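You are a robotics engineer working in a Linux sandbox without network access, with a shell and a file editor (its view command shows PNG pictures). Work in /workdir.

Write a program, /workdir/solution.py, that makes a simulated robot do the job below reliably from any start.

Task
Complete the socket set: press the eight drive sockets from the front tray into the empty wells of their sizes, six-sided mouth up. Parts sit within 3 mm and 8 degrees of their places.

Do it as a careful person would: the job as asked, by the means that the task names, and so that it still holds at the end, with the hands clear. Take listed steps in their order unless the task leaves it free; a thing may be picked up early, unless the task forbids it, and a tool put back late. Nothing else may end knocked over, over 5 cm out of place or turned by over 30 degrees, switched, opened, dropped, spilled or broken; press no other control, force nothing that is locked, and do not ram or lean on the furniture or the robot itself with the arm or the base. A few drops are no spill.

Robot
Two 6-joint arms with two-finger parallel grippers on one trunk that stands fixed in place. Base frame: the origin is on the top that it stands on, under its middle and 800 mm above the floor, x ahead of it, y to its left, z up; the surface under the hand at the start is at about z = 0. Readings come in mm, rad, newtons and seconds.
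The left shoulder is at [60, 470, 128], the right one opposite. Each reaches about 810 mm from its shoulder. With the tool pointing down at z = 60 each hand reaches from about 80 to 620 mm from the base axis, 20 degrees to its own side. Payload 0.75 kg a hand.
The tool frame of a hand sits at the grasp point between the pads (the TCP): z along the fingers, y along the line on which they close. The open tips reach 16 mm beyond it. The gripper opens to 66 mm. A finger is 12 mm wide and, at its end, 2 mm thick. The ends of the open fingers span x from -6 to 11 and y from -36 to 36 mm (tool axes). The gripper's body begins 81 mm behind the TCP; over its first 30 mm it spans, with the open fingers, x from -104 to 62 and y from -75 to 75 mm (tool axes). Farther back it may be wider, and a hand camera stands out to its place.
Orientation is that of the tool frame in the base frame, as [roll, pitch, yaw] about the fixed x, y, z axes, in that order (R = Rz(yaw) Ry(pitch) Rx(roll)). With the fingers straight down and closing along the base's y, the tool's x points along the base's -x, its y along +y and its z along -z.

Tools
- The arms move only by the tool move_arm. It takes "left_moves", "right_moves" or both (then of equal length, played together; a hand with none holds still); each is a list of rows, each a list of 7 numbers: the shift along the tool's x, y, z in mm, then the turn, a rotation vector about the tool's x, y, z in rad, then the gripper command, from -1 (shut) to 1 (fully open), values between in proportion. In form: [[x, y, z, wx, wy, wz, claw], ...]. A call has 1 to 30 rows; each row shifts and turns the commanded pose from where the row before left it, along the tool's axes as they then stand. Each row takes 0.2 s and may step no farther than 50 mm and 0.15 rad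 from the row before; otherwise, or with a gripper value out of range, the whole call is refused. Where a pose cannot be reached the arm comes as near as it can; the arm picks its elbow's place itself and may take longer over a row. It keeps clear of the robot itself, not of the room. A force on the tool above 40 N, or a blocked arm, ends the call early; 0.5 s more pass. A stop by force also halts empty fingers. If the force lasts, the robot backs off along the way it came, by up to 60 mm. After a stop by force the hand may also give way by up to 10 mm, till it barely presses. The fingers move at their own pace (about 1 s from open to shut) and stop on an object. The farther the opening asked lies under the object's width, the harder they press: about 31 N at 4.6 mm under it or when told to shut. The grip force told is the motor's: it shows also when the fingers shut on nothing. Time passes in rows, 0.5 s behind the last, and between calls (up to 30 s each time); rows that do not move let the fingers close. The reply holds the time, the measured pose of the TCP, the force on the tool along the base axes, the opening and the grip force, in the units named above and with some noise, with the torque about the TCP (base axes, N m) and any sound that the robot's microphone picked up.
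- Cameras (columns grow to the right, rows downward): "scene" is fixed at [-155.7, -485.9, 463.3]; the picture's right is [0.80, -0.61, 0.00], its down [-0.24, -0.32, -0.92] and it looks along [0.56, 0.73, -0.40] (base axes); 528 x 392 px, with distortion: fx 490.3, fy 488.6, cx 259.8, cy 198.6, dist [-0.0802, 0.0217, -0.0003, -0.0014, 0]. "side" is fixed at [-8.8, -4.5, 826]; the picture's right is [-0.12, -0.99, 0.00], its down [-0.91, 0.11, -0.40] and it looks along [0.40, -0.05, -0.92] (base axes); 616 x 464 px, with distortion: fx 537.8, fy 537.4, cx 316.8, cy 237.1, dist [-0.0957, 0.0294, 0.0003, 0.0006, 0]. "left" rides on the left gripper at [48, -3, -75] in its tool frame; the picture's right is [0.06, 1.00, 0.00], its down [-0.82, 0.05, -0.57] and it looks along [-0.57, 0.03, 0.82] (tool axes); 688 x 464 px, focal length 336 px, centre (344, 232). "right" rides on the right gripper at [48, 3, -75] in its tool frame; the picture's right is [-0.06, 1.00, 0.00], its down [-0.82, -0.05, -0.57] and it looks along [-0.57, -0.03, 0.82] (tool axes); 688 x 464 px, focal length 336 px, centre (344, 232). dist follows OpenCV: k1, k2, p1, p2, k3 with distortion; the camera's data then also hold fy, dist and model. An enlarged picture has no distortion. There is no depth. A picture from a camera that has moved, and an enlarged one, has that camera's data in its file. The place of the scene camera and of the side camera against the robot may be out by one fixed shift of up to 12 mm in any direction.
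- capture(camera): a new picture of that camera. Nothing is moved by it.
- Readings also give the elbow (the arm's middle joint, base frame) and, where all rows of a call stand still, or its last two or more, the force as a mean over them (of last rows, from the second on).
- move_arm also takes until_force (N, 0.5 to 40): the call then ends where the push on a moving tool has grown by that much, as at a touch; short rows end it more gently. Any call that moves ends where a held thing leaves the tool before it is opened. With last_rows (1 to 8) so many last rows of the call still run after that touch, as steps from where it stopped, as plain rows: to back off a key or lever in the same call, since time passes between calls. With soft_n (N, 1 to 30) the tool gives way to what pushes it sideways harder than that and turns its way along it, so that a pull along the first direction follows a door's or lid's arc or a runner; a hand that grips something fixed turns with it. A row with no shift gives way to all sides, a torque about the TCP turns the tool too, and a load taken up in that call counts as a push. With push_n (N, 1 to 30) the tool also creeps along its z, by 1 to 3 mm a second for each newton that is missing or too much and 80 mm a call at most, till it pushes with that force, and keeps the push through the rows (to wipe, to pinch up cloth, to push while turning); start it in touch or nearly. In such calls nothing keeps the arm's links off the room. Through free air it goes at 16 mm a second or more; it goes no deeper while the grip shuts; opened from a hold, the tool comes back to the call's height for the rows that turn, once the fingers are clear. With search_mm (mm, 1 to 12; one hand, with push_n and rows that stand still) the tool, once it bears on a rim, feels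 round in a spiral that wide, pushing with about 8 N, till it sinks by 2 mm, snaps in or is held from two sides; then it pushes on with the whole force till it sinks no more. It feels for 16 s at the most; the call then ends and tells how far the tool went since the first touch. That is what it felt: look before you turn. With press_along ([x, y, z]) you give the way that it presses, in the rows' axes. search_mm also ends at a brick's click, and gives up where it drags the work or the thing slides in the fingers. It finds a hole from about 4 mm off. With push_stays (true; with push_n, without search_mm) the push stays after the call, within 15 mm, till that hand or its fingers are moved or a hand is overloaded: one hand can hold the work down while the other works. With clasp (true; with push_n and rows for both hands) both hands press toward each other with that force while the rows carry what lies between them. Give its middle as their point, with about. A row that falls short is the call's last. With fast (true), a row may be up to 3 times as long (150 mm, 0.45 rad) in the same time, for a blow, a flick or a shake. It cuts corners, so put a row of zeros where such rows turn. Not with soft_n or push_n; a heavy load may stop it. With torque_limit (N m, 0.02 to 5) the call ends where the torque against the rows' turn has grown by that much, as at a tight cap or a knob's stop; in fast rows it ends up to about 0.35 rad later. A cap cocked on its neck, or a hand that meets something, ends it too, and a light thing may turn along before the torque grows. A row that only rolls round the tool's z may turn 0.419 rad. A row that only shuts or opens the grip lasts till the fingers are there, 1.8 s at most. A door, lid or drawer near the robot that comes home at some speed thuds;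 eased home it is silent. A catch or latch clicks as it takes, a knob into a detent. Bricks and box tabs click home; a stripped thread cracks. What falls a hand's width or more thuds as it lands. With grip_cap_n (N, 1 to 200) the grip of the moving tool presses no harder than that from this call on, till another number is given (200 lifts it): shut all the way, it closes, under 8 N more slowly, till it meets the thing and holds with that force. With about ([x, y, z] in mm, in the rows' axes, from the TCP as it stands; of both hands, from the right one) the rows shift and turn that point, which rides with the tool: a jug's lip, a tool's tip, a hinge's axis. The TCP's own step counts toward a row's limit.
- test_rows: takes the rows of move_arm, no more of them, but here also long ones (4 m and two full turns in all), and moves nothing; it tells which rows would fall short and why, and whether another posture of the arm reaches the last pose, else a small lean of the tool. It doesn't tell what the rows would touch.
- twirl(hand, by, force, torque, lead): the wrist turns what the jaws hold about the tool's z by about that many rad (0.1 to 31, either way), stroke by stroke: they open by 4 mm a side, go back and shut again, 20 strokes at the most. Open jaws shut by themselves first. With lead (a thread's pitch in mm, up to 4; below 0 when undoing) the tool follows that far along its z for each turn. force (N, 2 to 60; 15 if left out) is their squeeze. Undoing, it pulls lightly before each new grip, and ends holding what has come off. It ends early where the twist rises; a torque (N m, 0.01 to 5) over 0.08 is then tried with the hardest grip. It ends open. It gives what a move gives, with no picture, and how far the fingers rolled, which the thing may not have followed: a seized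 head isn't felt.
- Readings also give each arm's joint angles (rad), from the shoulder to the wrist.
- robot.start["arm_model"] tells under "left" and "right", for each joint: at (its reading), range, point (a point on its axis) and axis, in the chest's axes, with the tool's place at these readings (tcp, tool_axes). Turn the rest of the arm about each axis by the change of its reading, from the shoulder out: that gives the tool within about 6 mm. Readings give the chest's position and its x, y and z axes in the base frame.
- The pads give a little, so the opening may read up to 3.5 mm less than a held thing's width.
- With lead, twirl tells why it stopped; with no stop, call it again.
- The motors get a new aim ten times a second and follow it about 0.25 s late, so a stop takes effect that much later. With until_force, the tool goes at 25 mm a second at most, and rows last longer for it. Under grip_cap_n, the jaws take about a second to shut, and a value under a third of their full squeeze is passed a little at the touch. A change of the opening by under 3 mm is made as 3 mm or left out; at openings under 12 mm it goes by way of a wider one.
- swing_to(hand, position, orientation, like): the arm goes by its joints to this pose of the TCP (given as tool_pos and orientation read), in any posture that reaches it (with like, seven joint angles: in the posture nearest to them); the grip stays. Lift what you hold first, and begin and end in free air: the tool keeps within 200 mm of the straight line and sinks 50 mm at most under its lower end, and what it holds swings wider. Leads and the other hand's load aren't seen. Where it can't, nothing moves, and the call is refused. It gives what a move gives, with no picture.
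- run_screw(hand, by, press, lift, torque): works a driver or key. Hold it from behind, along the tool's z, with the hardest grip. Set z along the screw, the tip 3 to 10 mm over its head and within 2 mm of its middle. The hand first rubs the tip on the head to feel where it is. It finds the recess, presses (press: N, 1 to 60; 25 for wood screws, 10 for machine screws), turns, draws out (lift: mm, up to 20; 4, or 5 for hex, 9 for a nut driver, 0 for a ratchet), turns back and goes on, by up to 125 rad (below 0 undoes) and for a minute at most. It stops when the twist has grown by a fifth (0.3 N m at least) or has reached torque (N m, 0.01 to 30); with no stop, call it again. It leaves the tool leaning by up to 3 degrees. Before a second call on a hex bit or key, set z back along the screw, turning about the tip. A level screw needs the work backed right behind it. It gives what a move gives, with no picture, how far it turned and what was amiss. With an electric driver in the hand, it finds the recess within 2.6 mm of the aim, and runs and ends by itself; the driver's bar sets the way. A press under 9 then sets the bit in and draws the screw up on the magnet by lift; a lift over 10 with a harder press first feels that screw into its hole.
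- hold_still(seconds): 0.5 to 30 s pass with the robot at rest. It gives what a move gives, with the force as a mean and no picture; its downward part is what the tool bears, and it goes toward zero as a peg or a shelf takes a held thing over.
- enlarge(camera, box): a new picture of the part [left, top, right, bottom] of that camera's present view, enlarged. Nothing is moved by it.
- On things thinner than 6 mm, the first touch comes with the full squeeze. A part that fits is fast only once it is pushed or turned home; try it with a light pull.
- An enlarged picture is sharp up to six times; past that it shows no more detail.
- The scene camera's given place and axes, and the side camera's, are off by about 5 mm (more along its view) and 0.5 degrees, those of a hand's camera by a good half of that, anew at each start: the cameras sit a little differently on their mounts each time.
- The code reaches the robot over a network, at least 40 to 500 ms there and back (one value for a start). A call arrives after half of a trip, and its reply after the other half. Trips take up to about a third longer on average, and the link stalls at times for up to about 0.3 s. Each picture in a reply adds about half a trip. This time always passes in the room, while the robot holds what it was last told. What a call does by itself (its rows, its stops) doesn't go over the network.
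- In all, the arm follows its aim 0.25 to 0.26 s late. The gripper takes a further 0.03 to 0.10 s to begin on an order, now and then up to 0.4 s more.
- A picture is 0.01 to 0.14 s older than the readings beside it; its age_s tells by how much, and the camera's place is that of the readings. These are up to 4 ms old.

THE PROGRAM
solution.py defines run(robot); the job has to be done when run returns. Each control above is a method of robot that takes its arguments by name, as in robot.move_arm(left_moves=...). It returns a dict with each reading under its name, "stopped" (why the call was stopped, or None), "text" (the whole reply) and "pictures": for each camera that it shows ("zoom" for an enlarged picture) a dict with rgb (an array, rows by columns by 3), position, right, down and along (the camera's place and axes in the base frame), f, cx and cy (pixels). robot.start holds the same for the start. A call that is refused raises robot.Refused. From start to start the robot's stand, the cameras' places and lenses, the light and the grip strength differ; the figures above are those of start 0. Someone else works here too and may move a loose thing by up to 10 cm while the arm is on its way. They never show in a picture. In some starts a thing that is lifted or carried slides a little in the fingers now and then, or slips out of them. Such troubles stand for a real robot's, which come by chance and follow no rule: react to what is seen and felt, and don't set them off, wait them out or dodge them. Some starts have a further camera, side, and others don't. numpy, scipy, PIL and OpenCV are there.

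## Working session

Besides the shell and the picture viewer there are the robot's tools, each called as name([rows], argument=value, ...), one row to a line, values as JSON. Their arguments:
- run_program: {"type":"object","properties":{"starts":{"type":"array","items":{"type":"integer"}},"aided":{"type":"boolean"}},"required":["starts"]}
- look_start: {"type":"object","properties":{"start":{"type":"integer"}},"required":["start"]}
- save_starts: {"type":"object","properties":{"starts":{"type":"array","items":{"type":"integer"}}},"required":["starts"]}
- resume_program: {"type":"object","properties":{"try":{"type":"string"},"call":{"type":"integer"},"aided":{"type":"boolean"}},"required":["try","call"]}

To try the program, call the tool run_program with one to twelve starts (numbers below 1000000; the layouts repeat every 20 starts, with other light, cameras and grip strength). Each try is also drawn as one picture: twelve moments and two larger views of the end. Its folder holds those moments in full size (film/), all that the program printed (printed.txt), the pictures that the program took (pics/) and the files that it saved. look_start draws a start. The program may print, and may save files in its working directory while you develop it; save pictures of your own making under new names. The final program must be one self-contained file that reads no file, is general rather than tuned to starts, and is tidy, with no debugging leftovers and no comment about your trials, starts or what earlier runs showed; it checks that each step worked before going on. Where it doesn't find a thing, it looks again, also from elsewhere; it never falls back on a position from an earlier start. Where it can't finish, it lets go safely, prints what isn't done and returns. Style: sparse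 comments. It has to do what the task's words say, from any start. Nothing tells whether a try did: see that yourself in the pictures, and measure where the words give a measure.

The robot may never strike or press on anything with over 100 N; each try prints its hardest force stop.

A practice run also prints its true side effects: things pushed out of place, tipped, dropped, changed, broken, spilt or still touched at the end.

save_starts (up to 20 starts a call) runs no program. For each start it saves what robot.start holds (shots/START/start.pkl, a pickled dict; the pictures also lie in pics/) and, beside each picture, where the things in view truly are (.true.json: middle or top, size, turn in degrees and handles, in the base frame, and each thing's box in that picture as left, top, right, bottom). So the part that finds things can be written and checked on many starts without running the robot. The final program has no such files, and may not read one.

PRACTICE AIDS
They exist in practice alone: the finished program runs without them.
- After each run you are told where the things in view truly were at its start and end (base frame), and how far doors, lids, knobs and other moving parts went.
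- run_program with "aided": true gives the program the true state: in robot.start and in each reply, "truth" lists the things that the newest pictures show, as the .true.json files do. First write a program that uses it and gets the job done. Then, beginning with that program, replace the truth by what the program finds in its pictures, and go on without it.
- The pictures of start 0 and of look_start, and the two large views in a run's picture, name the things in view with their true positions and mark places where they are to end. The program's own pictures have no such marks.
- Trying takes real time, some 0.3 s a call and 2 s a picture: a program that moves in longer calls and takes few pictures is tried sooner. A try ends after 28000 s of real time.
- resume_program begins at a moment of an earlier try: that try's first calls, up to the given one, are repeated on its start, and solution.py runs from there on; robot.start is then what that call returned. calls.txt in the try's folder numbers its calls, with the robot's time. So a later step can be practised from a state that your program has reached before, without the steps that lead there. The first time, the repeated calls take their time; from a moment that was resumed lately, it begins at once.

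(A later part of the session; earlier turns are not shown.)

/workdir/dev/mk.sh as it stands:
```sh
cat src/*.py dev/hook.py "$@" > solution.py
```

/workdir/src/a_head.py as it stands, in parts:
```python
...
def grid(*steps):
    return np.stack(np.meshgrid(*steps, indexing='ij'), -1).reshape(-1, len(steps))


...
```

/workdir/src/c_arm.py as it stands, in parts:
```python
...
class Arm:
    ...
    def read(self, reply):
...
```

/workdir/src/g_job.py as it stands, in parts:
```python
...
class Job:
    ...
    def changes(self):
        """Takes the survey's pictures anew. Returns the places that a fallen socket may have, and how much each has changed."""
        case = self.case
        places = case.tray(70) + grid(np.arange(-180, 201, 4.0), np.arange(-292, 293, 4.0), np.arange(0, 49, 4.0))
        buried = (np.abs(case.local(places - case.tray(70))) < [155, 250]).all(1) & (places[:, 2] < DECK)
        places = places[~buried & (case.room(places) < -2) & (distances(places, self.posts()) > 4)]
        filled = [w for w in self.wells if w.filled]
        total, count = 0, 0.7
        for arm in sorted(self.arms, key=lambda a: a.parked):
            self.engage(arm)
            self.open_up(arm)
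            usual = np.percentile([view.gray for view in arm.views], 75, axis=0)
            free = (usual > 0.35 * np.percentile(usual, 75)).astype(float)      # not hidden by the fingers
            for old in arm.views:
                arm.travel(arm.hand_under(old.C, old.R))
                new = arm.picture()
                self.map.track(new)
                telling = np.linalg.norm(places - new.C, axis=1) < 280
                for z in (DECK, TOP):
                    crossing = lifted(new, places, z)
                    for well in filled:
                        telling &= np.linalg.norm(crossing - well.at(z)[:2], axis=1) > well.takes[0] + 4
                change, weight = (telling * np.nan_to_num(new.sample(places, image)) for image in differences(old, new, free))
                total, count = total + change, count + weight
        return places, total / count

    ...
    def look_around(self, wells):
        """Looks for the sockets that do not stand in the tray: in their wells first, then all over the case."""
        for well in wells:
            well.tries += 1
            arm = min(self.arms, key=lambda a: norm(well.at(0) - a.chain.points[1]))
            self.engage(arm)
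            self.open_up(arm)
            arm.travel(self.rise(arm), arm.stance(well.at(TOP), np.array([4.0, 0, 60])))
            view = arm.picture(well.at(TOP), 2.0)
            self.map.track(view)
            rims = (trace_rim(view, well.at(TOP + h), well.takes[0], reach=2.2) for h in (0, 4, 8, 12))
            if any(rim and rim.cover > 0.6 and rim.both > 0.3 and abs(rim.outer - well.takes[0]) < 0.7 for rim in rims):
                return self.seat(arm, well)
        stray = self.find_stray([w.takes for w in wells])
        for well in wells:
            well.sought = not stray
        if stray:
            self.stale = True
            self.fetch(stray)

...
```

```bash
cd /workdir && cat src/b_vision.py src/c_arm.py
```

```text
# ---------------------------------------------------------------- pictures

class View:
    """A picture with the pose of its camera: place C, and axes R (right, down, along)."""

    def __init__(self, pic):
        self.gray = pic['rgb'].astype(np.float32).mean(axis=2)
        self.cache = {}
        self.f, self.c = pic['f'], np.array([pic['cx'], pic['cy']]) - 0.5
        self.C = np.array(pic['position'], float)
        self.R = Rotation.from_matrix(np.column_stack([pic['right'], pic['down'], pic['along']])).as_matrix()

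    def blurred(self, sigma):
        sigma = max(round(sigma * 2) / 2, 0.5)
        if sigma not in self.cache:
            self.cache[sigma] = cv2.GaussianBlur(self.gray, (0, 0), sigma)
        return self.cache[sigma]

    def posed(self, C, R):
        other = copy.copy(self)
        other.C, other.R = C, R
        return other

    def project(self, P):
        q = (P - self.C) @ self.R
        return q[..., :2] / np.maximum(q[..., 2:], 1e-3) * self.f + self.c

    def shows(self, P, margin):
        uv = self.project(P)
        return ((uv > margin) & (uv < np.array(self.gray.shape[::-1]) - margin)).all(-1)

    def sample(self, P, image=None):
        uv = self.project(P)
        return map_coordinates(self.gray if image is None else image, [uv[..., 1], uv[..., 0]], order=1, cval=np.nan)

    def rays(self, P):
        return unit((P - self.C) @ self.R)

    def through(self, pixels):
        return unit(np.column_stack([(pixels - self.c) / self.f, np.ones(len(pixels))]))

    def on_plane(self, rays, point, normal=UP):
        d = rays @ self.R.T
        return self.C + d * (((point - self.C) @ normal) / (d @ normal))[..., None]

    def flatten(self, z, lo, hi, scale, image=None):
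        """Picture of the level plane at z; its rows run along x, its columns along y."""
        n = np.ceil((np.asarray(hi) - lo) * scale).astype(int)
        K = np.array([[self.f, 0, self.c[0]], [0, self.f, self.c[1]], [0, 0, 1]])
        M = np.column_stack([[0, 1 / scale, 0], [1 / scale, 0, 0], at_level(lo, z) - self.C])
        return cv2.warpPerspective(self.gray if image is None else image, K @ self.R.T @ M, (n[1], n[0]),
                                   flags=cv2.INTER_LINEAR | cv2.WARP_INVERSE_MAP)


def fit_oval(ang, rad, ok):
    A = np.column_stack([np.ones_like(ang), np.cos(ang), np.sin(ang), np.cos(2 * ang), np.sin(2 * ang)])
    w = ok.astype(float)
    for soft in (1.0, 0.5, 0.3, 0.2, 0.15, 0.15):
        c = np.linalg.solve(A.T @ (A * w[:, None]) + np.diag([1e-9, 1e-3, 1e-3, 0.3, 0.3]), A.T @ (w * rad))
        res = rad - A @ c
        w = ok / (1 + (res / soft) ** 2) ** 2
    return c, res


def peaks(g, mask):
    """For each row: the place (to a fraction of a sample) and the height of its highest peak."""
    g = np.where(mask & np.isfinite(g), g, -1e9)
    i = np.clip(g.argmax(axis=1), 1, g.shape[1] - 2)
    k = np.arange(len(g))
    a, b, c = g[k, i - 1], g[k, i], g[k, i + 1]
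    good = (a > -1e8) & (c > -1e8) & (b >= a) & (b >= c)
    return i + np.where(good, 0.5 * (a - c) / np.minimum(a - 2 * b + c, -1e-9), 0), np.where(good, b, 0)


class Rim(SimpleNamespace):
    """A socket's bright rim as traced in one picture."""


def trace_rim(view, centre, radius, normal=UP, reach=1.6, n=48):
    a, b = plane_axes(normal)
    ang = np.arange(n) * 2 * np.pi / n
    dirs = np.cos(ang)[:, None] * a + np.sin(ang)[:, None] * b
    centre = np.array(centre, float)
    px = norm(centre - view.C) / view.f
    step, oval = 0.08, np.zeros(n)
    off = np.arange(-5.0, 3.5, step)
    for window in (reach, 0.9, 0.6):
        r = np.maximum((radius + oval)[:, None] + off, 0)
        profile = view.sample(centre + dirs[:, None] * r[..., None])
        g = gaussian_filter1d(profile, max(0.6 * px, 0.12) / step, axis=1, order=1) / step
        i, fall = peaks(-g, np.abs(off) <= window)
        out = off[0] + i * step
        top = np.nan_to_num(profile[np.arange(n), np.clip(i - 0.8 / step, 0, len(off) - 1).astype(int)])
        ok = (fall > max(15, 0.3 * np.percentile(fall, 80))) & (top > 0.5 * np.percentile(top, 80))
        if ok.sum() < 0.35 * n:
            return None
        outer = radius + oval + out
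        c, res = fit_oval(ang, outer, ok)
        origin, centre = centre, centre + c[1] * a + c[2] * b
        radius, oval = c[0], c[3] * np.cos(2 * ang) + c[4] * np.sin(2 * ang)
        if not 4 < radius < 19:
            return None
    tol = max(0.12, 0.45 * px)
    ok &= np.abs(res) < tol
    j, rise = peaks(g, (off < out[:, None] - 0.7) & (off > out[:, None] - 3.6))
    width = (i - j) * step
    both = ok & (rise > 0.35 * fall)
    wall = np.median(width[both]) if both.any() else 1.5
    both &= np.abs(width - wall) < 2 * tol
    line = origin + dirs * (outer - np.where(both, width, wall) / 2)[:, None]
    return Rim(centre=centre, outer=radius, mid=radius - wall / 2, wall=wall, cover=ok.mean(), both=both.mean(),
               oval=np.hypot(c[3], c[4]) / radius, bright=np.median(top[ok]), rays=view.rays(line[ok]),
               middle=view.rays(centre))


def ring_kernel(r):
    k = int(r + 3)
    y, x = np.mgrid[-k:k + 1, -k:k + 1]
    kernel = np.clip(1.2 - np.abs(np.hypot(x, y) - r), 0, 1).astype(np.float32)
    return kernel / kernel.sum()


def find_rims(view, z, reach=290.0, scale=1.6):
    """All level rims near height z, within reach of the camera."""
    h, w = view.gray.shape
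    d = view.through(grid(np.linspace(0, w, 13), np.linspace(0, h, 13))) @ view.R.T
    P = view.C + d * np.minimum((view.C[2] - z) / np.maximum(-d[:, 2], 1e-3), reach)[:, None]
    lo, hi = P[:, :2].min(0), P[:, :2].max(0)
    blur = max(0.3, 0.3 * view.f / (view.C[2] - z) / scale)
    flat = view.flatten(z, lo, hi, scale, cv2.GaussianBlur(view.gray, (0, 0), blur))
    ridge = cv2.morphologyEx(flat, cv2.MORPH_TOPHAT, cv2.getStructuringElement(cv2.MORPH_ELLIPSE, (9, 9)))
    ridge = np.clip((ridge - 12) / 45, 0, 1)
    radii = np.arange(4.2, 18.5, 0.6)
    cover = np.array([cv2.filter2D(ridge, -1, ring_kernel(r * scale), borderType=cv2.BORDER_CONSTANT) for r in radii])
    score = cover[:-4] - 0.7 * cover[4:]
    best, which = score.max(0), score.argmax(0)
    ii, jj = np.nonzero((best == cv2.dilate(best, np.ones((7, 7)))) & (best > 0.33))
    found = []
    for k in np.argsort(-best[ii, jj])[:120]:
        i, j = ii[k], jj[k]
        c, r = at_level(lo + np.array([i, j]) / scale, z), radii[which[i, j]] + 0.9
        if norm(c - view.C) > reach or any(norm(c - o.centre) + r < o.outer + 2 for o in found):
            continue
        rim = trace_rim(view, c, r)
        if rim and rim.cover > 0.6 and rim.both > 0.3 and rim.oval < 0.12 and rim.bright > 110 and rim.outer > 4.7:
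            found.append(rim)
    rims = []
    for rim in sorted(found, key=lambda o: -o.outer * o.cover ** 2):
        if all(norm(rim.centre - o.centre) > 0.8 * (o.outer + rim.outer) for o in rims):
            rims.append(rim)
    return rims


def rim_scores(view, radius, centres, normal, blur):
    """For each centre, the share of the circle that shows the outer edge of a bright rim, within about blur."""
    a, b = plane_axes(normal)
    ang = np.arange(48) * np.pi / 24
    dirs = np.cos(ang)[:, None] * a + np.sin(ang)[:, None] * b
    image = view.blurred(0.5 * blur * view.f / norm(centres.mean(0) - view.C))
    inside, outside = (view.sample(centres[:, None] + r * dirs, image) for r in (radius - blur, radius + blur))
    return np.tanh(np.nan_to_num(np.maximum(inside - outside, -10)) / 70).mean(1)


def image_slopes(view, sigma):
    image = cv2.GaussianBlur(np.log(view.gray + 25), (0, 0), sigma)
    return [g * sigma for g in np.gradient(image)[::-1]]


def edge_strength(slopes, uv, along):
    """From 0 to 1: how clearly the picture has an edge, bright on either side, at these pixels and that way."""
    t = unit(along)
    gx, gy = (map_coordinates(g, [uv[..., 1], uv[..., 0]], order=1) for g in slopes)
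    edge = np.abs(gx * t[..., 1] - gy * t[..., 0]) - 2 * np.abs(gx * t[..., 0] + gy * t[..., 1])
    return np.tanh(np.maximum(edge, 0) / 0.06)


def circle_scores(view, slopes, radius, centres, normal):
    ang = np.arange(48) * np.pi / 24
    uv = view.project(centres[..., None, :] + radius * np.column_stack([np.cos(ang), np.sin(ang)]) @ plane_axes(normal))
    return edge_strength(slopes, uv, np.roll(uv, 1, -2) - np.roll(uv, -1, -2)).mean(-1)


def differences(old, new, free):
    """Where a picture differs from an older one from nearly the same place, and where the two can be compared."""
    shape, block = new.gray.shape, np.ones((3, 3))
    P = new.on_plane(new.through(grid(*map(np.arange, shape))[:, ::-1]), TOP * UP).reshape(*shape, 3)
    a, b = (np.log(image + 25) for image in (np.nan_to_num(old.sample(P, old.blurred(1))), new.blurred(1)))
    ok = cv2.erode(free * (old.sample(P, free) > 0.99), np.ones((9, 9)))
    b -= np.median((b - a)[ok > 0])
    excess = np.maximum(np.maximum(b - cv2.dilate(a, block), cv2.erode(a, block) - b), 0)
    return [cv2.GaussianBlur(image, (0, 0), 6) for image in (ok * np.tanh(excess / 0.15), ok)]


# Outline of an open finger in the tool frame, for y > 0: upper edge, end, lower edge.
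FINGER_EDGES = [((9.0, 33.0, 16.0), (14.0, 40.0, -5.3)), ((9.0, 33.0, 16.0), (-1.15, 33.0, 16.1)),
                ((-1.15, 33.0, 16.1), (-5.8, 33.0, -11.7))]


def camera_on_fingers(views, place, axes):
    """The camera's true place in the tool frame, from the dark outline of the open fingers."""
    still = views[0]
    image = cv2.GaussianBlur(np.log(np.percentile([v.gray for v in views], 75, axis=0) + 8), (0, 0), 0.7)

    def project(P, c):
        q = (P - c) @ axes
        return q[..., :2] / q[..., 2:] * still.f + still.c

    points, normals = [], []
    for side in (-1, 1):
        inside = project(np.array([4.0, 33.0 * side, 8.0]), place)
        for (a, b), (t0, t1) in zip(np.array(FINGER_EDGES) * [1, side, 1], ((0.15, 0.6), (0.2, 0.8), (0.1, 0.7))):
            u, v = project(np.array([a, b]), place)
            n = unit(np.array([u[1] - v[1], v[0] - u[0]]))
            points += [a + t * (b - a) for t in np.linspace(t0, t1, 10)]
            normals += [n * np.sign(n @ (u - inside))] * 10
    points, normals = np.array(points), np.array(normals)

    def value(uv):
        return map_coordinates(image, [uv[..., 1], uv[..., 0]], order=1, mode='nearest')

    steps = np.arange(-12, 12.1, 0.75)
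    shifts = np.array([[x, y, z] for x in steps for y in steps[6:-6] for z in steps])
    uv = project(points, (place + shifts)[:, None])
    best = place + shifts[np.minimum(value(uv + 3 * normals) - value(uv - 3 * normals), 0.8).sum(1).argmax()]
    off = np.arange(-6, 6.1, 0.25)
    for _ in range(4):
        uv = project(points, best)
        i, rise = peaks(np.gradient(np.exp(value(uv[:, None] + normals[:, None] * off[:, None])), axis=1), True)
        miss = off[0] + 0.25 * i
        J = np.column_stack([((project(points, best + 0.1 * e) - uv) * normals).sum(1) / 0.1 for e in np.eye(3)])
        w = (rise > 0) / (1 + (miss / 1.5) ** 2)
        best = best + np.linalg.solve(J.T @ (J * w[:, None]) + 1e-3 * np.eye(3), J.T @ (w * miss))
    return best if np.median(np.abs(miss)) < 1.0 else None


# ---------------------------------------------------------------- arms

# Spread of an arm's errors: joint zeros, gains, bends and sag; foot shift and tilt; camera shift and turn.
ERROR_SPREAD = np.concatenate([[0.04] * 6, [0.01] * 6, [0.006] * 6, [0.02] * 6,
                               [2.0, 2.0, 5.0], [0.004] * 3, [4.0] * 3, [0.005] * 3])
MID_ANGLES = np.array([0.7, 0.4, 1.3, 0.0, 1.4, 0.7])
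STRETCH = 0.96                                                  # share of the full reach that is used
SLACK = np.array([0.008, 0.016, 0.012, 0.004, 0.003, 0.006])    # usual width of the joints' friction bands
STEERING = [1, 3, 4]                                            # shoulder and wrist
WRIST_STIFFNESS = np.array([1.2e4, 3.5e4])                      # N mm / rad


def finger_points(width):
    """Points on the outer faces of the fingers' ends, in the tool frame."""
    return np.array([[4 + x * half, y * (width / 2 + 2 + 0.25 * (TIP - z)), z]
                     for z, half in ((TIP, 5), (8, 7.5), (0, 10), (-10, 14)) for x in (-1, 0, 1) for y in (-1, 1)])


class Arm:
    """Poses given to an arm are true poses of its fingers, in the map's frame."""

    def __init__(self, robot, side):
        start = robot.start
        self.robot, self.side, self.sign = robot, side, 1 if side == 'left' else -1
        self.chain = Chain(start['arm_model'][side], np.array(start['chest position']))
        view = View(start['pictures'][side])
        self.lens = self.chain.tool.T @ (view.C - self.chain.tcp)
        self.lens_axes = self.chain.tool.T @ view.R
        self.optics = (view.f, view.c, view.gray.shape)
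        self.true_lens, self.views = None, []
        self.errors = np.zeros(len(ERROR_SPREAD))
        self.fix = np.zeros(6)
        self.grip, self.parked, self.rested = 1.0, False, True
        self.drag, self.rub = {-1: 0.008, 1: 0.008}, 1.5
        self.read(start)
        self.resync()

    def read(self, reply):
        side = self.side
        R = Rotation.from_euler('xyz', reply[side + '_orientation']).as_matrix()
        q = np.array(reply[side + '_joint angles'])[self.chain.keep]
        self.q = self.chain.inverse(np.array(reply[side + '_tool_pos']), R, q, hold=200.0)
        self.width, self.squeeze = reply[side + '_grip_width'], reply[side + '_finger_force']
        self.force = np.array(reply[side + '_wrist_force'])
        self.reply = reply

    def resync(self):
        self.aim = self.q.copy()

    def camera(self, q, slopes=False):
        """True camera pose at the joint readings q, and its slopes against the arm's errors."""
        e = self.errors
        p, R, points, axes = self.chain.forward(q)
        weights = [((points[1] + points[2]) / 2, 1.0, 2), ((points[2] + points[4]) / 2, 0.8, 4), ((points[4] + p) / 2, 0.8, 6)]
        load = sum(m * (np.cross(c - points, -UP) * axes).sum(1) * (np.arange(6) < n) for c, m, n in weights) / 500
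        terms = np.array([np.ones(6), np.sin(q - MID_ANGLES), 2 * (1 - np.cos(q - MID_ANGLES)), load])
        p, R, points, axes = self.chain.forward(q + (terms * e[:24].reshape(4, 6)).sum(0))
        foot, B = self.chain.points[0], turn(e[27:30])
        C = p + R @ (self.lens + e[30:33])
        pose = foot + B @ (C - foot) + e[24:27], B @ R @ turn(e[33:36]) @ self.lens_axes
        if not slopes:
            return pose
        joint = np.vstack([np.cross(axes, C - points).T, axes.T])
        eye, zero = np.eye(3), np.zeros((3, 3))
        rest = np.block([[eye, np.cross(eye, C - foot).T, R, zero], [zero, eye, zero, R]])
        return (*pose, np.hstack([joint * t for t in terms] + [rest]))

    def mount(self):
        """The camera's place and axes in the frame of the fingers."""
        place = self.lens + self.errors[30:33] if self.true_lens is None else self.true_lens
        return place, turn(self.errors[33:36]) @ self.lens_axes

    def hand_under(self, C, Rc):
        place, axes = self.mount()
        return C - Rc @ axes.T @ place, Rc @ axes.T

    def pose(self, q=None):
        C, Rc = self.camera(self.q if q is None else q)
        return self.hand_under(C + self.fix[:3], turn(self.fix[3:]) @ Rc)

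    def angles(self, p, R, q=None):
        q = self.q if q is None else q
        for _ in range(3):
            (p1, R1), (p0, R0, _, _) = self.pose(q), self.chain.forward(q)
            q = self.chain.inverse(p + R @ R1.T @ (p0 - p1), R @ R1.T @ R0, q)
        return q

    def heading(self, p):
        return angle_of(p - self.chain.points[1])

    def stance(self, target, point, swing=0.0):
        """A pose that has a point of the hand at target: fingers down, leaning outwards only as reach demands."""
        yaw = self.heading(target)
        for lean in np.arange(0, 0.9, 0.03):
            R = attitude(yaw, lean) @ turn([0, 0, swing])
            if self.chain.stretch(target - R @ point, R) < STRETCH:
                break
        return target - R @ point, R

    def play(self, aims, rest):
        """Sends joint aims, one to a row."""
        rows, self.rested = [], not aims
        p0, R0 = self.chain.forward(self.aim)[:2]
        for q in aims:
            p1, R1 = self.chain.forward(q)[:2]
            w = turn_of(R0.T @ R1)
            n = int(max(norm(p1 - p0) / 48, norm(w) / 0.145)) + 1
            for k in range(n):
                shift = (R0 @ turn(w * k / n)).T @ (p1 - p0) / n
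                rows.append([*map(float, shift), *map(float, w / n), self.grip])
            p0, R0 = p1, R1
        rows += [[0.0] * 6 + [self.grip]] * rest
        for k in range(0, len(rows), 30):
            self.read(self.robot.move_arm(**{self.side + '_moves': rows[k:k + 30]}))
            if self.reply['stopped'] or 'out of reach' in self.reply['text']:
                self.resync()
                raise Trouble('a move fell short: %s' % (self.reply['stopped'] or 'out of reach'))
        if aims:
            self.aim = aims[-1]

    def travel(self, *poses, speed=30.0):
        """Straight lines through the poses, easing in and out of each."""
        aims, q = [], self.q
        lead = self.aim - self.q
        p0, R0 = self.pose()
        for p1, R1 in poses:
            w = turn_of(R1 @ R0.T)
            n = int(1.4 * max(norm(p1 - p0) / speed, norm(w) / 0.14)) + 2
            for k in range(1, n + 1):
                t = (1 - np.cos(np.pi * k / n)) / 2
                before, q = q, self.angles(p0 + t * (p1 - p0), turn(w * t) @ R0, q)
                lead = np.clip(lead + np.sign(q - before) * np.minimum(0.5 * SLACK, 3 * np.abs(q - before)), -0.35 * SLACK, 0.35 * SLACK)
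                aims.append(q + lead)
            p0, R0 = p1, R1
        self.play(aims, rest=1)

    def place_of(self, point):
        p, R = self.pose()
        return p + R @ point

    def slopes(self, point, q):
        """How a point of the hand moves with each joint."""
        p, R, points, axes = self.chain.forward(q)
        return np.cross(axes, p + R @ point - points).T

    def steered(self, point, goal, q):
        """The angles q, with shoulder and wrist alone changed so that a point of the hand is at goal."""
        q = q.copy()
        for _ in range(3):
            p, R = self.pose(q)
            q[STEERING] += np.linalg.solve(self.slopes(point, q)[:, STEERING], goal - p - R @ point)
        return q

    def above(self, point, goal, R, height):
        """The pose from which slide brings point down to goal, with the hand then at R."""
        return self.pose(self.steered(point, goal + height * UP, self.angles(goal - R @ point, R)))

    def push(self, dq, rows=2):
        """Moves the joints' aims on by dq."""
        self.play([self.aim + dq * k / rows for k in range(1, rows + 1)], rest=1)

    def settle(self, point, goal, R):
        """Brings a point of the hand to goal with all joints, and makes up for their friction."""
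        self.travel((goal - R @ point, R), speed=8.0)
        for _ in range(3):
            if norm(goal - self.place_of(point)) > 0.8:
                self.push(0.6 * (self.angles(goal - R @ point, R) - self.q))
        TRACE('      settled', self.place_of(point) - goal, self.force)

    def wrist_shift(self, point, shift, force=np.zeros(3)):
        """The turn of the wrist that shifts a point of the hand sideways and then bears on with a force."""
        J, dq = self.slopes(point, self.q)[:2, 3:5], np.zeros(6)
        dq[3:5] = np.linalg.solve(J, shift[:2]) + J.T @ force[:2] / WRIST_STIFFNESS
        return dq

    def slide(self, point, goal, step, feel=None, steer=0.6):
        """Leads a point of the hand up or down the vertical through goal. Tells whether it arrived.

        The joints stick and slip, so the shoulder alone gives the height and the light wrist steers.
        With feel (N) it ends where the hand is borne up by that much more than friction accounts for."""
        p = self.place_of(point)
        way = np.sign(goal[2] - p[2])
        sense = np.sign(way * self.slopes(point, self.q)[2, 1])
        for _ in range(40):
            left = (goal[2] - p[2]) * way
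            if left < step / 3:
                return True
            if feel and self.force[2] > self.rub + feel:
                return False
            dq = self.steered(point, p + way * min(step, left) * UP, self.q) - self.q
            dq[1] += sense * max(self.drag[sense] - 0.005 - (self.aim - self.q)[1] * sense, 0)
            self.push(dq + self.wrist_shift(point, steer * (goal - p)))
            before, p = p, self.place_of(point)
            moved = (p - before)[2] * way
            if not feel and way < 0 and moved < step / 4 and self.force[2] > self.rub + 6:
                raise Trouble('the hand met something on its way down')
            if not feel and moved > 0.5:
                self.drag[sense] += 0.5 * ((self.aim - self.q)[1] * sense - self.drag[sense])
            if not feel and way < 0 and moved > step / 2:
                self.rub = max(self.force[2], 0.9 * self.rub + 0.1 * self.force[2])
            TRACE('      z %.1f off %s rub %.1f' % (p[2], (p - goal)[:2].round(1), self.rub), self.force, (1e3 * (self.aim - self.q)).round())
        return False

    def stir(self, point, radius, force):
        """Leads a point of the hand round a growing spiral and back, against friction of up to that force."""
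        aims = []
        for k in range(1, 30):
            way = np.array([np.cos(0.6 * k), np.sin(0.6 * k), 0]) * min(0.25 + k / 33, k / 2, (29 - k) / 4)
            aims.append(self.aim + self.wrist_shift(point, radius * way, force * way))
        self.play(aims, rest=1)

    def reaches(self, p, R):
        q = self.angles(p, R)
        inside = (q > self.chain.range[:, 0] + 0.1).all() and (q < self.chain.range[:, 1] - 0.1).all()
        return inside and self.chain.stretch(p, R) < STRETCH and norm(self.pose(q)[0] - p) < 1

    def fingers(self, width):
        self.grip = float(np.clip(2 * width / OPEN - 1, -1, 1))
        self.play([], rest=1)

    def holds(self):
        return self.grip == -1 and self.width > 5

    def picture(self, around=None, zoom=2.0):
        """A picture with the camera pose that the error model expects; enlarged round a map point if given."""
        if not self.rested:
            self.play([], rest=1)
        if around is None:
            view = View(self.robot.capture(camera=self.side)['pictures'][self.side])
        else:
            f, c, (h, w) = self.optics
            C, Rc = self.camera(self.q)
            d = (around - C) @ Rc
            half = np.array([w, h]) / zoom / 2
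            middle = np.clip(d[:2] / d[2] * f + c, half, np.array([w, h]) - half)
            box = [int(round(x)) for x in (*(middle - half), *(middle + half))]
            view = View(self.robot.enlarge(camera=self.side, box=box)['pictures']['zoom'])
        view.arm, view.q = self, self.q
        view.C, view.R = self.camera(view.q)
        return view
```

```bash
cd /workdir && cat src/d_map.py src/f_hold.py; cat dev/hook.py dev/full.py dev/e8.py; df -h /workdir | tail -1
```

```text
# ---------------------------------------------------------------- the map

VIEW_SPREAD = np.array([0.25] * 3 + [0.002] * 3)    # what the error model leaves unexplained in a camera pose


class Mark:
    """A level socket rim: middle p and mid-line radius; its height is expected at level, give or take spread."""

    def __init__(self, p, mid, level=TOP - 1, spread=2.5):
        self.p, self.mid, self.level, self.spread = np.array(p, float), mid, level, spread
        self.seen = []
        self.present = True

    def shows_in(self, view):
        return any(v is view for v, _ in self.seen)

    @property
    def outer(self):
        return self.mid + float(np.median([rim.wall for _, rim in self.seen])) / 2


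def rim_misfit(C, R, rays, middles, p, mid, f):
    """Misfits of rays to level circles, in units of their noise, with slopes for the camera and the circle."""
    d, dm = (np.einsum('...ij,...j->...i', R, r) for r in (rays, middles))
    t = (p[..., 2] - C[..., 2]) / d[:, 2]
    spoke = unit(d[:, :2] / -d[:, 2:] - dm[..., :2] / -dm[..., 2:])
    m = np.column_stack([spoke, -(spoke * d[:, :2]).sum(1) / d[:, 2]])
    noise = t * np.hypot(0.25 / f, 0.0003) * np.linalg.norm(m, axis=1)
    r = (((C + d * t[:, None] - p)[:, :2] * spoke).sum(1) - mid) / noise
    m = m / noise[:, None] + np.outer(r / (t * d[:, 2]), UP)
    return r, np.column_stack([m, np.cross(d * t[:, None], m), -m, -1 / noise])


class Map:
    def __init__(self, arms):
        self.arms, self.views, self.marks = arms, [], []

    def add(self, view, pairs):
        if view not in self.views:
            self.views.append(view)
        for mark, rim in pairs:
            mark.seen.append((view, rim))
            if mark not in self.marks:
                self.marks.append(mark)

    def adjust(self, rounds=3):
        """Gauss-Newton over the arms' errors, the camera poses and the marks."""
        views, marks, ne = self.views, self.marks, len(ERROR_SPREAD)
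        index = {view: i for i, view in enumerate(views)}
        sights = [(index[view], j, rim.middle, rim.rays[::2]) for j, mark in enumerate(marks) for view, rim in mark.seen]
        if not sights:
            return
        rays = np.vstack([s[3] for s in sights])
        vi, mi, middles = (np.concatenate([[s[k]] * len(s[3]) for s in sights]) for k in range(3))
        v0 = ne * len(self.arms)
        m0 = v0 + 6 * len(views)
        size = m0 + 4 * len(marks)
        columns = np.hstack([v0 + 6 * vi[:, None] + np.arange(6), m0 + 4 * mi[:, None] + np.arange(4)])
        for k in range(rounds):
            r, J = rim_misfit(np.array([v.C for v in views])[vi], np.array([v.R for v in views])[vi], rays, middles,
                              np.array([m.p for m in marks])[mi], np.array([m.mid for m in marks])[mi],
                              np.array([v.f for v in views])[vi])
            soft = 1.5 * 3.0 ** max(rounds - 3 - k, 0)
            w = 1 / np.sqrt(1 + (r / soft) ** 2)
            J = sparse.csr_matrix(((J * w[:, None]).ravel(), columns.ravel(), np.arange(len(r) + 1) * 10), (len(r), size))
            H, g = (J.T @ J).toarray(), J.T @ (w * r)

            def tie(cols, slopes, misfit):
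                H[np.ix_(cols, cols)] += slopes.T @ slopes
                g[cols] += slopes.T @ misfit

            for a, arm in enumerate(self.arms):
                tie(a * ne + np.arange(ne), np.diag(1 / ERROR_SPREAD), arm.errors / ERROR_SPREAD)
                if arm.true_lens is not None:
                    tie(a * ne + np.arange(30, 33), np.eye(3), arm.lens + arm.errors[30:33] - arm.true_lens)
            for i, view in enumerate(views):
                C, R, slopes = view.arm.camera(view.q, slopes=True)
                cols = np.r_[self.arms.index(view.arm) * ne + np.arange(ne), v0 + 6 * i + np.arange(6)]
                tie(cols, np.hstack([-slopes, np.eye(6)]) / VIEW_SPREAD[:, None],
                    np.r_[view.C - C, turn_of(view.R @ R.T)] / VIEW_SPREAD)
            for j, mark in enumerate(marks):
                tie(m0 + 4 * j + np.arange(4), np.diag([0.01, 0.01, 1 / mark.spread, 0.01]),
                    np.array([0, 0, (mark.p[2] - mark.level) / mark.spread, 0]))
            step = -cho_solve(cho_factor(H), g)
            for arm, d in zip(self.arms, step[:v0].reshape(-1, ne)):
                arm.errors += d
            for view, d in zip(views, step[v0:m0].reshape(-1, 6)):
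                view.C, view.R = view.C + d[:3], turn(d[3:]) @ view.R
            for mark, d in zip(marks, step[m0:].reshape(-1, 4)):
                mark.p, mark.mid = mark.p + d[:3], mark.mid + d[3]
        last = views[-1]
        C, R = last.arm.camera(last.q)
        last.arm.fix = np.r_[last.C - C, turn_of(last.R @ R.T)]

    def weed(self):
        """Drops double marks, and the sightings that do not fit. Tells whether there were any of those."""
        dropped = False
        for mark in self.marks:
            misfit = [np.median(np.abs(rim_misfit(v.C, v.R, rim.rays, rim.middle, mark.p, mark.mid, v.f)[0])) for v, rim in mark.seen]
            if misfit and max(misfit) > 1.6:
                del mark.seen[int(np.argmax(misfit))]
                dropped = True
        kept = []
        for mark in sorted(self.marks, key=lambda m: -len(m.seen)):
            if mark.seen and not any(mark.present and m.present and norm(m.p - mark.p) < m.mid for m in kept):
                kept.append(mark)
        self.marks = kept
        return dropped

    def explore(self, view, doubt, within=lambda p: True):
        """Takes in a picture whose pose may be out by about doubt: finds its rims and ties them to known marks."""
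        shown = [m for m in self.marks if m.shows_in(view)]
        known = [m for m in self.marks if m.present and m not in shown]
        rims = [rim for rim in find_rims(view, TOP - 1)
                if within(rim.centre) and all(norm(view.on_plane(rim.middle, m.p) - m.p) > m.mid for m in shown)]
        fresh = [Mark(rim.centre, rim.mid) for rim in rims]
        self.add(view, zip(fresh, rims))
        self.adjust(4)
        for new, old in match_marks(fresh, known, doubt):
            old.seen += new.seen
            self.marks.remove(new)
        self.adjust(6)
        while self.weed():
            self.adjust(2)

    def retrace(self, view):
        """Looks for the known marks that a picture should show. Returns how far off each was found."""
        misses = []
        for mark in self.marks:
            if mark.present and view.shows(mark.p, -5) and norm(mark.p - view.C) < 300 and not mark.shows_in(view):
                rim = trace_rim(view, mark.p, mark.outer, reach=1.8)
                if (rim and rim.cover > 0.5 and rim.both > 0.3 and rim.oval < 0.04 and rim.bright > 90
                        and abs(rim.mid - mark.mid) < 0.25 + 0.02 * mark.mid and norm(rim.centre - mark.p) < 2.5):
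                    self.add(view, [(mark, rim)])
                    misses.append(norm(rim.centre - mark.p))
        return misses

    def complete(self, views):
        for view in views:
            self.retrace(view)
        self.adjust(2)
        while self.weed():
            self.adjust(2)

    def track(self, view):
        """Takes in a picture whose pose is nearly known. Returns the marks that it shows."""
        for _ in range(2):
            misses = self.retrace(view)
            if not misses:
                break
            self.adjust(4 if max(misses) > 0.8 else 2)
        if self.weed():
            self.adjust(2)
        return [m for m in self.marks if m.shows_in(view)]


def match_marks(fresh, known, doubt):
    """Pairs of marks that are the same rim, under the likeliest small shift, turn and scaling."""
    if not fresh or not known:
        return []
    a, b = (np.array([m.p[0] + 1j * m.p[1] for m in marks]) for marks in (fresh, known))
    ra, rb = (np.array([m.mid for m in marks]) for marks in (fresh, known))
    alike = np.abs(ra[:, None] - rb) < 0.35 + 0.004 * doubt * rb + 0.02 * rb
    best = (-np.inf, [])
    seeds = [(i, b[j] - a[i]) for i, j in zip(*np.nonzero(alike & (np.abs(a[:, None] - b) < 3 * doubt)))]
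    for i, shift in seeds + [(0, 0j)]:
        moved, twist = a + shift, 0j
        for _ in range(3):
            gap = np.abs(moved[:, None] - b)
            near = np.where(alike, gap, 99.0).argmin(1)
            hit = np.where(alike, gap, 99.0).min(1) < 4.5
            if hit.any():
                x, y = a[hit] - a[hit].mean(), b[near[hit]] - a[hit]
                shift = y.mean()
                twist = (np.conj(x) * (y - shift)).sum() / ((np.abs(x) ** 2).sum() + (250 / doubt) ** 2)
                moved = a + shift + twist * (a - a[hit].mean())
        clash = ~hit & (gap < ra[:, None] + rb).any(1)
        score = 3 * (1 - (np.abs(moved - b[near])[hit] / 6) ** 2).sum() - 2 * clash.sum() - abs(shift / doubt) ** 2
        if score > best[0]:
            best = (score, [(fresh[k], known[near[k]]) for k in np.nonzero(hit)[0]])
    return best[1]


# ---------------------------------------------------------------- loose sockets

class Socket:
    """A socket that is to be fitted: top is the middle of its rim, and normal points out of its mouth."""

    def __init__(self, size, top, normal=UP, mark=None):
        self.size, self.top, self.normal, self.mark = np.array(size), top, normal, mark
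        self.radius, self.length = size
        self.bore, self.well = self.radius - 1.2, None

    @property
    def middle(self):
        return self.top - self.length / 2 * self.normal

    def __str__(self):
        return 'the socket of %.0f x %.0f mm' % (2 * self.radius, self.length)


def lying_curves(view, centres, axis, radius, stations):
    """The two sides of lying cylinders as that camera sees them, and the near halves of rings round them."""
    side = unit(np.cross(view.C - centres, axis))[:, None]
    line = np.linspace(-0.9, 0.9, 8)[:, None] * max(stations) * axis
    a = np.linspace(0.35, np.pi - 0.35, 8)[:, None]
    arc = radius * (np.cos(a) * side + np.sin(a) * np.cross(axis, side))
    return centres[:, None, None] + np.stack([line + radius * side, line - radius * side] + [arc + t * axis for t in stations], 1)


def lying_scores(views, centres, angles, radius, stations, blur):
    """How clearly the pictures show each of those curves, for each angle and centre."""
    total, count = np.zeros((len(angles), len(centres), 2 + len(stations))), np.zeros((len(centres), 1))
    for view in views:
        px = view.f / (view.C[2] - FLOOR)
        slopes, shown = image_slopes(view, blur * px), view.shows(centres, 10 * px)
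        count[shown] += 1
        for k, angle in enumerate(angles):
            uv = view.project(lying_curves(view, centres[shown], level_way(angle), radius, stations))
            total[k, shown] += edge_strength(slopes, uv, np.gradient(uv, axis=2)).mean(2)
    return total / np.maximum(count, 1.5)


def find_lying(views, places, size):
    """The likeliest socket of that size that lies at one of the places on the tray's floor, and its score."""
    radius, half = size[0] * 1.02, size[1] / 2

    def outline(centres, angles, blur):
        scores = (lying_scores(views, centres, angles, radius, (-half, half), blur) + 0.05).prod(2) ** 0.25 - 0.05
        return scores.max(0), angles[scores.argmax(0)]

    places, found = places + radius * UP, []
    rough, angles = outline(places, np.arange(16) * np.pi / 16, 1.0)
    for _ in range(5):
        i = rough.argmax()
        near = places[i] + grid(np.arange(-2, 2.1, 0.5), np.arange(-2, 2.1, 0.5), [0.0])
        fine, turns = outline(near, angles[i] + np.arange(-4, 5) * 0.035, 0.5)
        found.append((fine.max(), near[fine.argmax()], turns[fine.argmax()]))
        rough[np.linalg.norm(places - places[i], axis=1) < 5] = 0
    score, middle, angle = max(found, key=lambda f: f[0])
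    grooves = half - np.arange(2.0, 4.1, 0.25)          # a groove runs round the foot
    rings = lying_scores(views, middle[None], [angle], radius, np.r_[-grooves, grooves], 0.25)[0, 0, 2:].reshape(2, -1).max(1)
    normal = level_way(angle) * (1 if rings[0] > rings[1] else -1)
    TRACE('lying', size.round(1), middle.round(1), normal, 'score %.2f' % score, 'rings', rings, [(round(f[0], 2), f[1][:2].round()) for f in found if norm(f[1] - middle) > 15][:1])
    return score, Socket(size, middle + half * normal, normal)


def outline_scores(view, slopes, centres, axes, radius, half):
    """How clearly a picture shows the two sides of cylinders, and the three half rings of their ends in sight."""
    sight = view.C - centres
    axes = (axes * np.sign((sight * axes).sum(1, keepdims=True)))[:, None]
    side = unit(np.cross(sight[:, None], axes))
    line, a = np.linspace(-0.9, 0.9, 8)[:, None] * half * axes, np.linspace(0.35, np.pi - 0.35, 8)[:, None]
    arc = radius * (np.cos(a) * side + np.sin(a) * np.cross(axes, side))
    curves = [line + radius * side, line - radius * side, arc - half * axes, arc + half * axes, half * axes - arc]
    uv = view.project(centres[:, None, None] + np.stack(curves, 1))
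    return edge_strength(slopes, uv, np.gradient(uv, axis=2)).mean(2)


def find_tumbled(views, places, size):
    """The likeliest socket of that size at any slant about one of the places, and its score."""
    rng = np.random.default_rng(0)
    centres = rng.choice(places, 100000) + rng.uniform(-2, 2, (100000, 3))
    axes = unit(rng.normal(size=centres.shape))
    for k, blur in enumerate((1.3, 1.0, 0.8, 0.6, 0.5, 0.4, 0.3)):
        if k:
            jitter = blur * rng.normal(size=(2, 20, len(centres), 3)) * (np.arange(20) > 0)[:, None, None]
            centres, axes = (centres + jitter[0]).reshape(-1, 3), unit(axes + 0.09 * jitter[1]).reshape(-1, 3)
        parts = 0
        for view in views:
            slopes = image_slopes(view, blur * view.f / norm(places[0] - view.C))
            parts = parts + np.vstack([outline_scores(view, slopes, centres[i:i + 5000], axes[i:i + 5000], 1.03 * size[0], size[1] / 2)
                                       for i in range(0, len(centres), 5000)])
        scores = (parts / len(views) + 0.05).prod(1) ** 0.2 - 0.05
        best = np.argsort(-scores)[:max(1000 >> k, 30)]
        centres, axes = centres[best], axes[best]
    normal = axes[0] * np.sign(axes[0, 2])
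    TRACE('   tumbled', size.round(1), centres[0], normal, 'score %.2f' % scores.max())
    return scores.max(), Socket(size, centres[0] + size[1] / 2 * normal, normal)


class Hold:
    """Where a socket sits in the frame of the fingers: the middle of its rim, and its axis towards the foot."""

    def __init__(self, arm, socket, top, axis):
        self.arm, self.socket, self.top, self.axis = arm, socket, top, axis

    @property
    def foot(self):
        return self.top + self.socket.length * self.axis

    def tilt(self):
        return np.arccos(-(self.arm.pose()[1] @ self.axis)[2])

    def picture(self, zoom=None):
        arm, zoom = self.arm, zoom or (4.0 if self.socket.radius < 11 else 3.0)
        return arm.picture(arm.place_of(self.top), zoom).posed(*arm.mount())

    def calibrate(self):
        """Measures the hold while the socket still stands where it was."""
        socket, view, (p, R) = self.socket, self.picture(), self.arm.pose()
        normal = R.T @ socket.normal
        guess = (R.T @ (socket.top - p)) * [1, 0, 1]
        a, b = plane_axes(normal)
        centres = guess + grid(np.arange(-4, 4.1, 0.4), np.arange(-2, 2.1, 0.4)) @ [a, b]
        best = centres[rim_scores(view, socket.radius, centres, normal, 0.5).argmax()]
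        rim = trace_rim(view, best, socket.radius, normal, 0.9, n=96)
        TRACE('   calibrate', guess, best, rim and (rim.centre, rim.outer, socket.radius, rim.cover, rim.oval))
        if not rim or abs(rim.outer - socket.radius) > 0.7 or rim.oval > 0.05:
            return False
        self.top, self.axis, socket.radius = rim.centre, unit(-normal * [1, 0, 1]), rim.outer
        slopes = image_slopes(view, view.f / 600)
        socket.bore = max(rim.outer - np.arange(0.7, 2.0, 0.05), key=lambda r: circle_scores(view, slopes, r, self.top, normal))
        return True

    def locate(self, span, depth):
        """Finds the rim near where it is expected, whether or not the fingers hold the socket yet."""
        view, socket = self.picture(2.5), self.socket
        sight, slopes = unit(self.top - view.C), image_slopes(view, view.f / 400)
        across = np.arange(-span, span + 0.01, 0.4)
        tops = self.top + grid(across, across, np.arange(-depth, depth + 0.01, 1.5)) @ [*plane_axes(sight), sight]
        scores = sum(circle_scores(view, slopes, r, tops, self.axis) for r in (socket.radius, socket.bore)) / 2
        TRACE('   locate', tops[scores.argmax()] - self.top, 'score %.2f' % scores.max(), 'call', len(self.arm.robot.log))
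        if scores.max() > 0.3:
            self.top = tops[scores.argmax()]
        return scores.max() > 0.3

    def measure(self):
        """The socket may have slid along its axis, or have swung about the middle of the grip."""
        view, found, socket = self.picture(), [], self.socket
        slopes = image_slopes(view, view.f / 600)
        depth = (TIP - self.top[2]) / self.axis[2] / 2
        for swing in np.arange(-30, 31) * 0.02:
            axis = turn([0, swing, 0]) @ self.axis
            tops = self.top + depth * self.axis + np.arange(-depth - 9, depth + 2, 0.15)[:, None] * axis
            scores = sum(circle_scores(view, slopes, r, tops, axis) for r in (socket.radius, socket.bore)) / 2
            found.append((scores.max() * (0.93 if swing else 1), tops[scores.argmax()], axis))
        score, top, axis = max(found, key=lambda f: f[0])
        TRACE('   held', top, np.degrees(axis[0]).round(1), 'score %.2f unswung %.2f' % (score, found[30][0]), self.arm.width)
        if score > 0.4:
            self.top, self.axis = top, axis
        return score > 0.4

    def upright(self, yaw):
        """The attitude with that yaw in which the socket is vertical."""
        return attitude(yaw) @ turn_onto(self.axis, UP)




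# ---- development harness
import pickle, time, traceback, os
np.set_printoptions(suppress=True, linewidth=200, precision=2)
class Rec:
    def __init__(s, robot):
        s._r, s.start, s.Refused, s.log = robot, robot.start, robot.Refused, []
    def __getattr__(s, name):
        f = getattr(s._r, name)
        def call(**kw):
            rep = f(**kw); s.log.append((name, kw, rep)); return rep
        return call
    def save(s):
        pickle.dump((s.start, s.log), open('log.pkl', 'wb'))
class _P(pickle.Pickler):
    def persistent_id(s, o):
        if isinstance(o, Rec): return 'robot'
        if isinstance(o, type) and globals().get(o.__name__) is o and o.__name__ != 'Rotation': return 'class:' + o.__name__
        if isinstance(o, np.ndarray) and o.ndim >= 2 and o.shape[0] > 300 and o.shape[1] > 300: return 'image'
def keep(job, name):
    _P(open(name + '.job', 'wb')).dump(job); TRACE('kept', name, 'at call', len(job.robot.log))
def restore(robot, path):
    class U(pickle.Unpickler):
        def persistent_load(s, k):
            return robot if k == 'robot' else None if k == 'image' else globals()[k[6:]]
    return U(open(path, 'rb')).load()
def truth(robot, near):
    for n, k, rep in reversed(robot.log):
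        if rep.get('truth'):
            ts = [t for t in rep['truth'] if 'socket' in t['name']]
            if not ts: return None
            t = min(ts, key=lambda t: norm(np.array(t['centre'])[:2] - near[:2]))
            return {k: v for k, v in t.items() if k not in ('box', 'name')}

VERBOSE = [True]
def TRACE(*a):
    if TRACEFILE: print(*a, file=TRACEFILE[0], flush=True)
    elif VERBOSE[0]: print(*a)
TRACEFILE = []

ROBOT = [None]
def TRUTH(p):
    t = truth(ROBOT[0], p) if ROBOT[0] else None
    return t and (t['centre'], t['tilt'], t['size'][0])
def KEEP(job, name):
    if isinstance(job, list): pickle.dump([(v.gray.astype(np.float16), v.f, v.c, v.C, v.R) for v in job], open(name + '.pkl', 'wb'))
    else: keep(job, name)
_run = run
def run(robot):
    TRACEFILE.append(open('trace.txt', 'w'))
    robot = ROBOT[0] = Rec(robot)
    try:
        _run(robot)
    finally:
        robot.save()
def run(robot): regain(robot, '041_start24', through=False, most=6)
/dev/vda        252G  2.9G   79G   4% /
```

View /workdir/start0/pics/000_side.png

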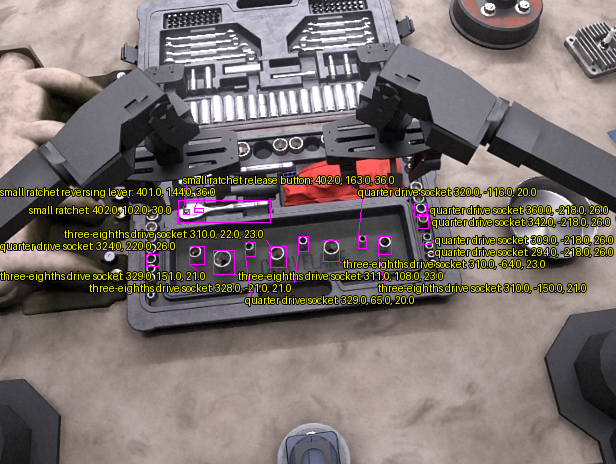

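```bash
cd /workdir && python - <<'E'
import re
p='src/g_job.py'
s=open(p).read()
s=s.replace("grid(np.arange(-180, 201, 4.0), np.arange(-292, 293, 4.0), np.arange(0, 49, 4.0))","grid(np.arange(-180, 157, 4.0), np.arange(-292, 293, 4.0), np.arange(0, 49, 4.0))")
s=s.replace("            well.sought = not stray\n","            well.sought = not stray or well.tries % 3 == 0\n")
open(p,'w').write(s)
E
grep -n "arange(-180\|sought" src/g_job.py; cp -r src dev/src_046; sh dev/mk.sh dev/full.py; python -c "import solution"; cat dev/tr.sh dev/tr2.sh; ls runs | tail -30
```

```text
170:        places = case.tray(70) + grid(np.arange(-180, 157, 4.0), np.arange(-292, 293, 4.0), np.arange(0, 49, 4.0))
508:            well.sought = not stray or well.tries % 3 == 0
517:            well.tries, well.sought = well.tries + 1, False
549:        lost = [w for w in wells if not w.sought and all(s.well is not w for s in standing)]
# compact trace: sh dev/tr.sh RUN [all]
sed 's/np.float64//g; s/array//g; s/the socket of //; s/  */ /g' runs/$1/trace.txt | grep '^PICK\|TRY\|TROUBLE\|SEAT' | awk '/^PICK/{printf "\n%s %s %s %s L%s c%s:", $2,$3,$4,$6,$8,$NF; next} /TRY/{s=$0; sub(/.*foot /,"",s); sub(/tip z.*tilt/,"t",s); sub(/\(.*/,"",s); printf " %s", s; next} /SEAT/{printf " S%s", $3; next} {printf " !%s", substr($0,9,60)}'; echo
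grep '^lying\|CENTRE\|STAND\|gripped\|locate\|settled\|  down\|TROUBLE\|^PICK' runs/$1/trace.txt | sed 's/np.float64//g; s/array//g; s/the socket of //; s/\(\.[0-9][0-9]\)[0-9]*/\1/g; s/  */ /g; s/\[ /[/g' | cut -c1-150
030_start19
031_start19
032_start19
033_start30
034_start20
034_start23
034_start24
034_start25
034_start26
034_start27
034_start28
034_start29
034_start31
034_start32
035_start23
036_start25
037_start20
037_start24
037_start25
037_start27
037_start29
037_start31
038_start25
039_start20
040_start24
041_start24
042_start20
043_start20
044_start24
045_start24
```

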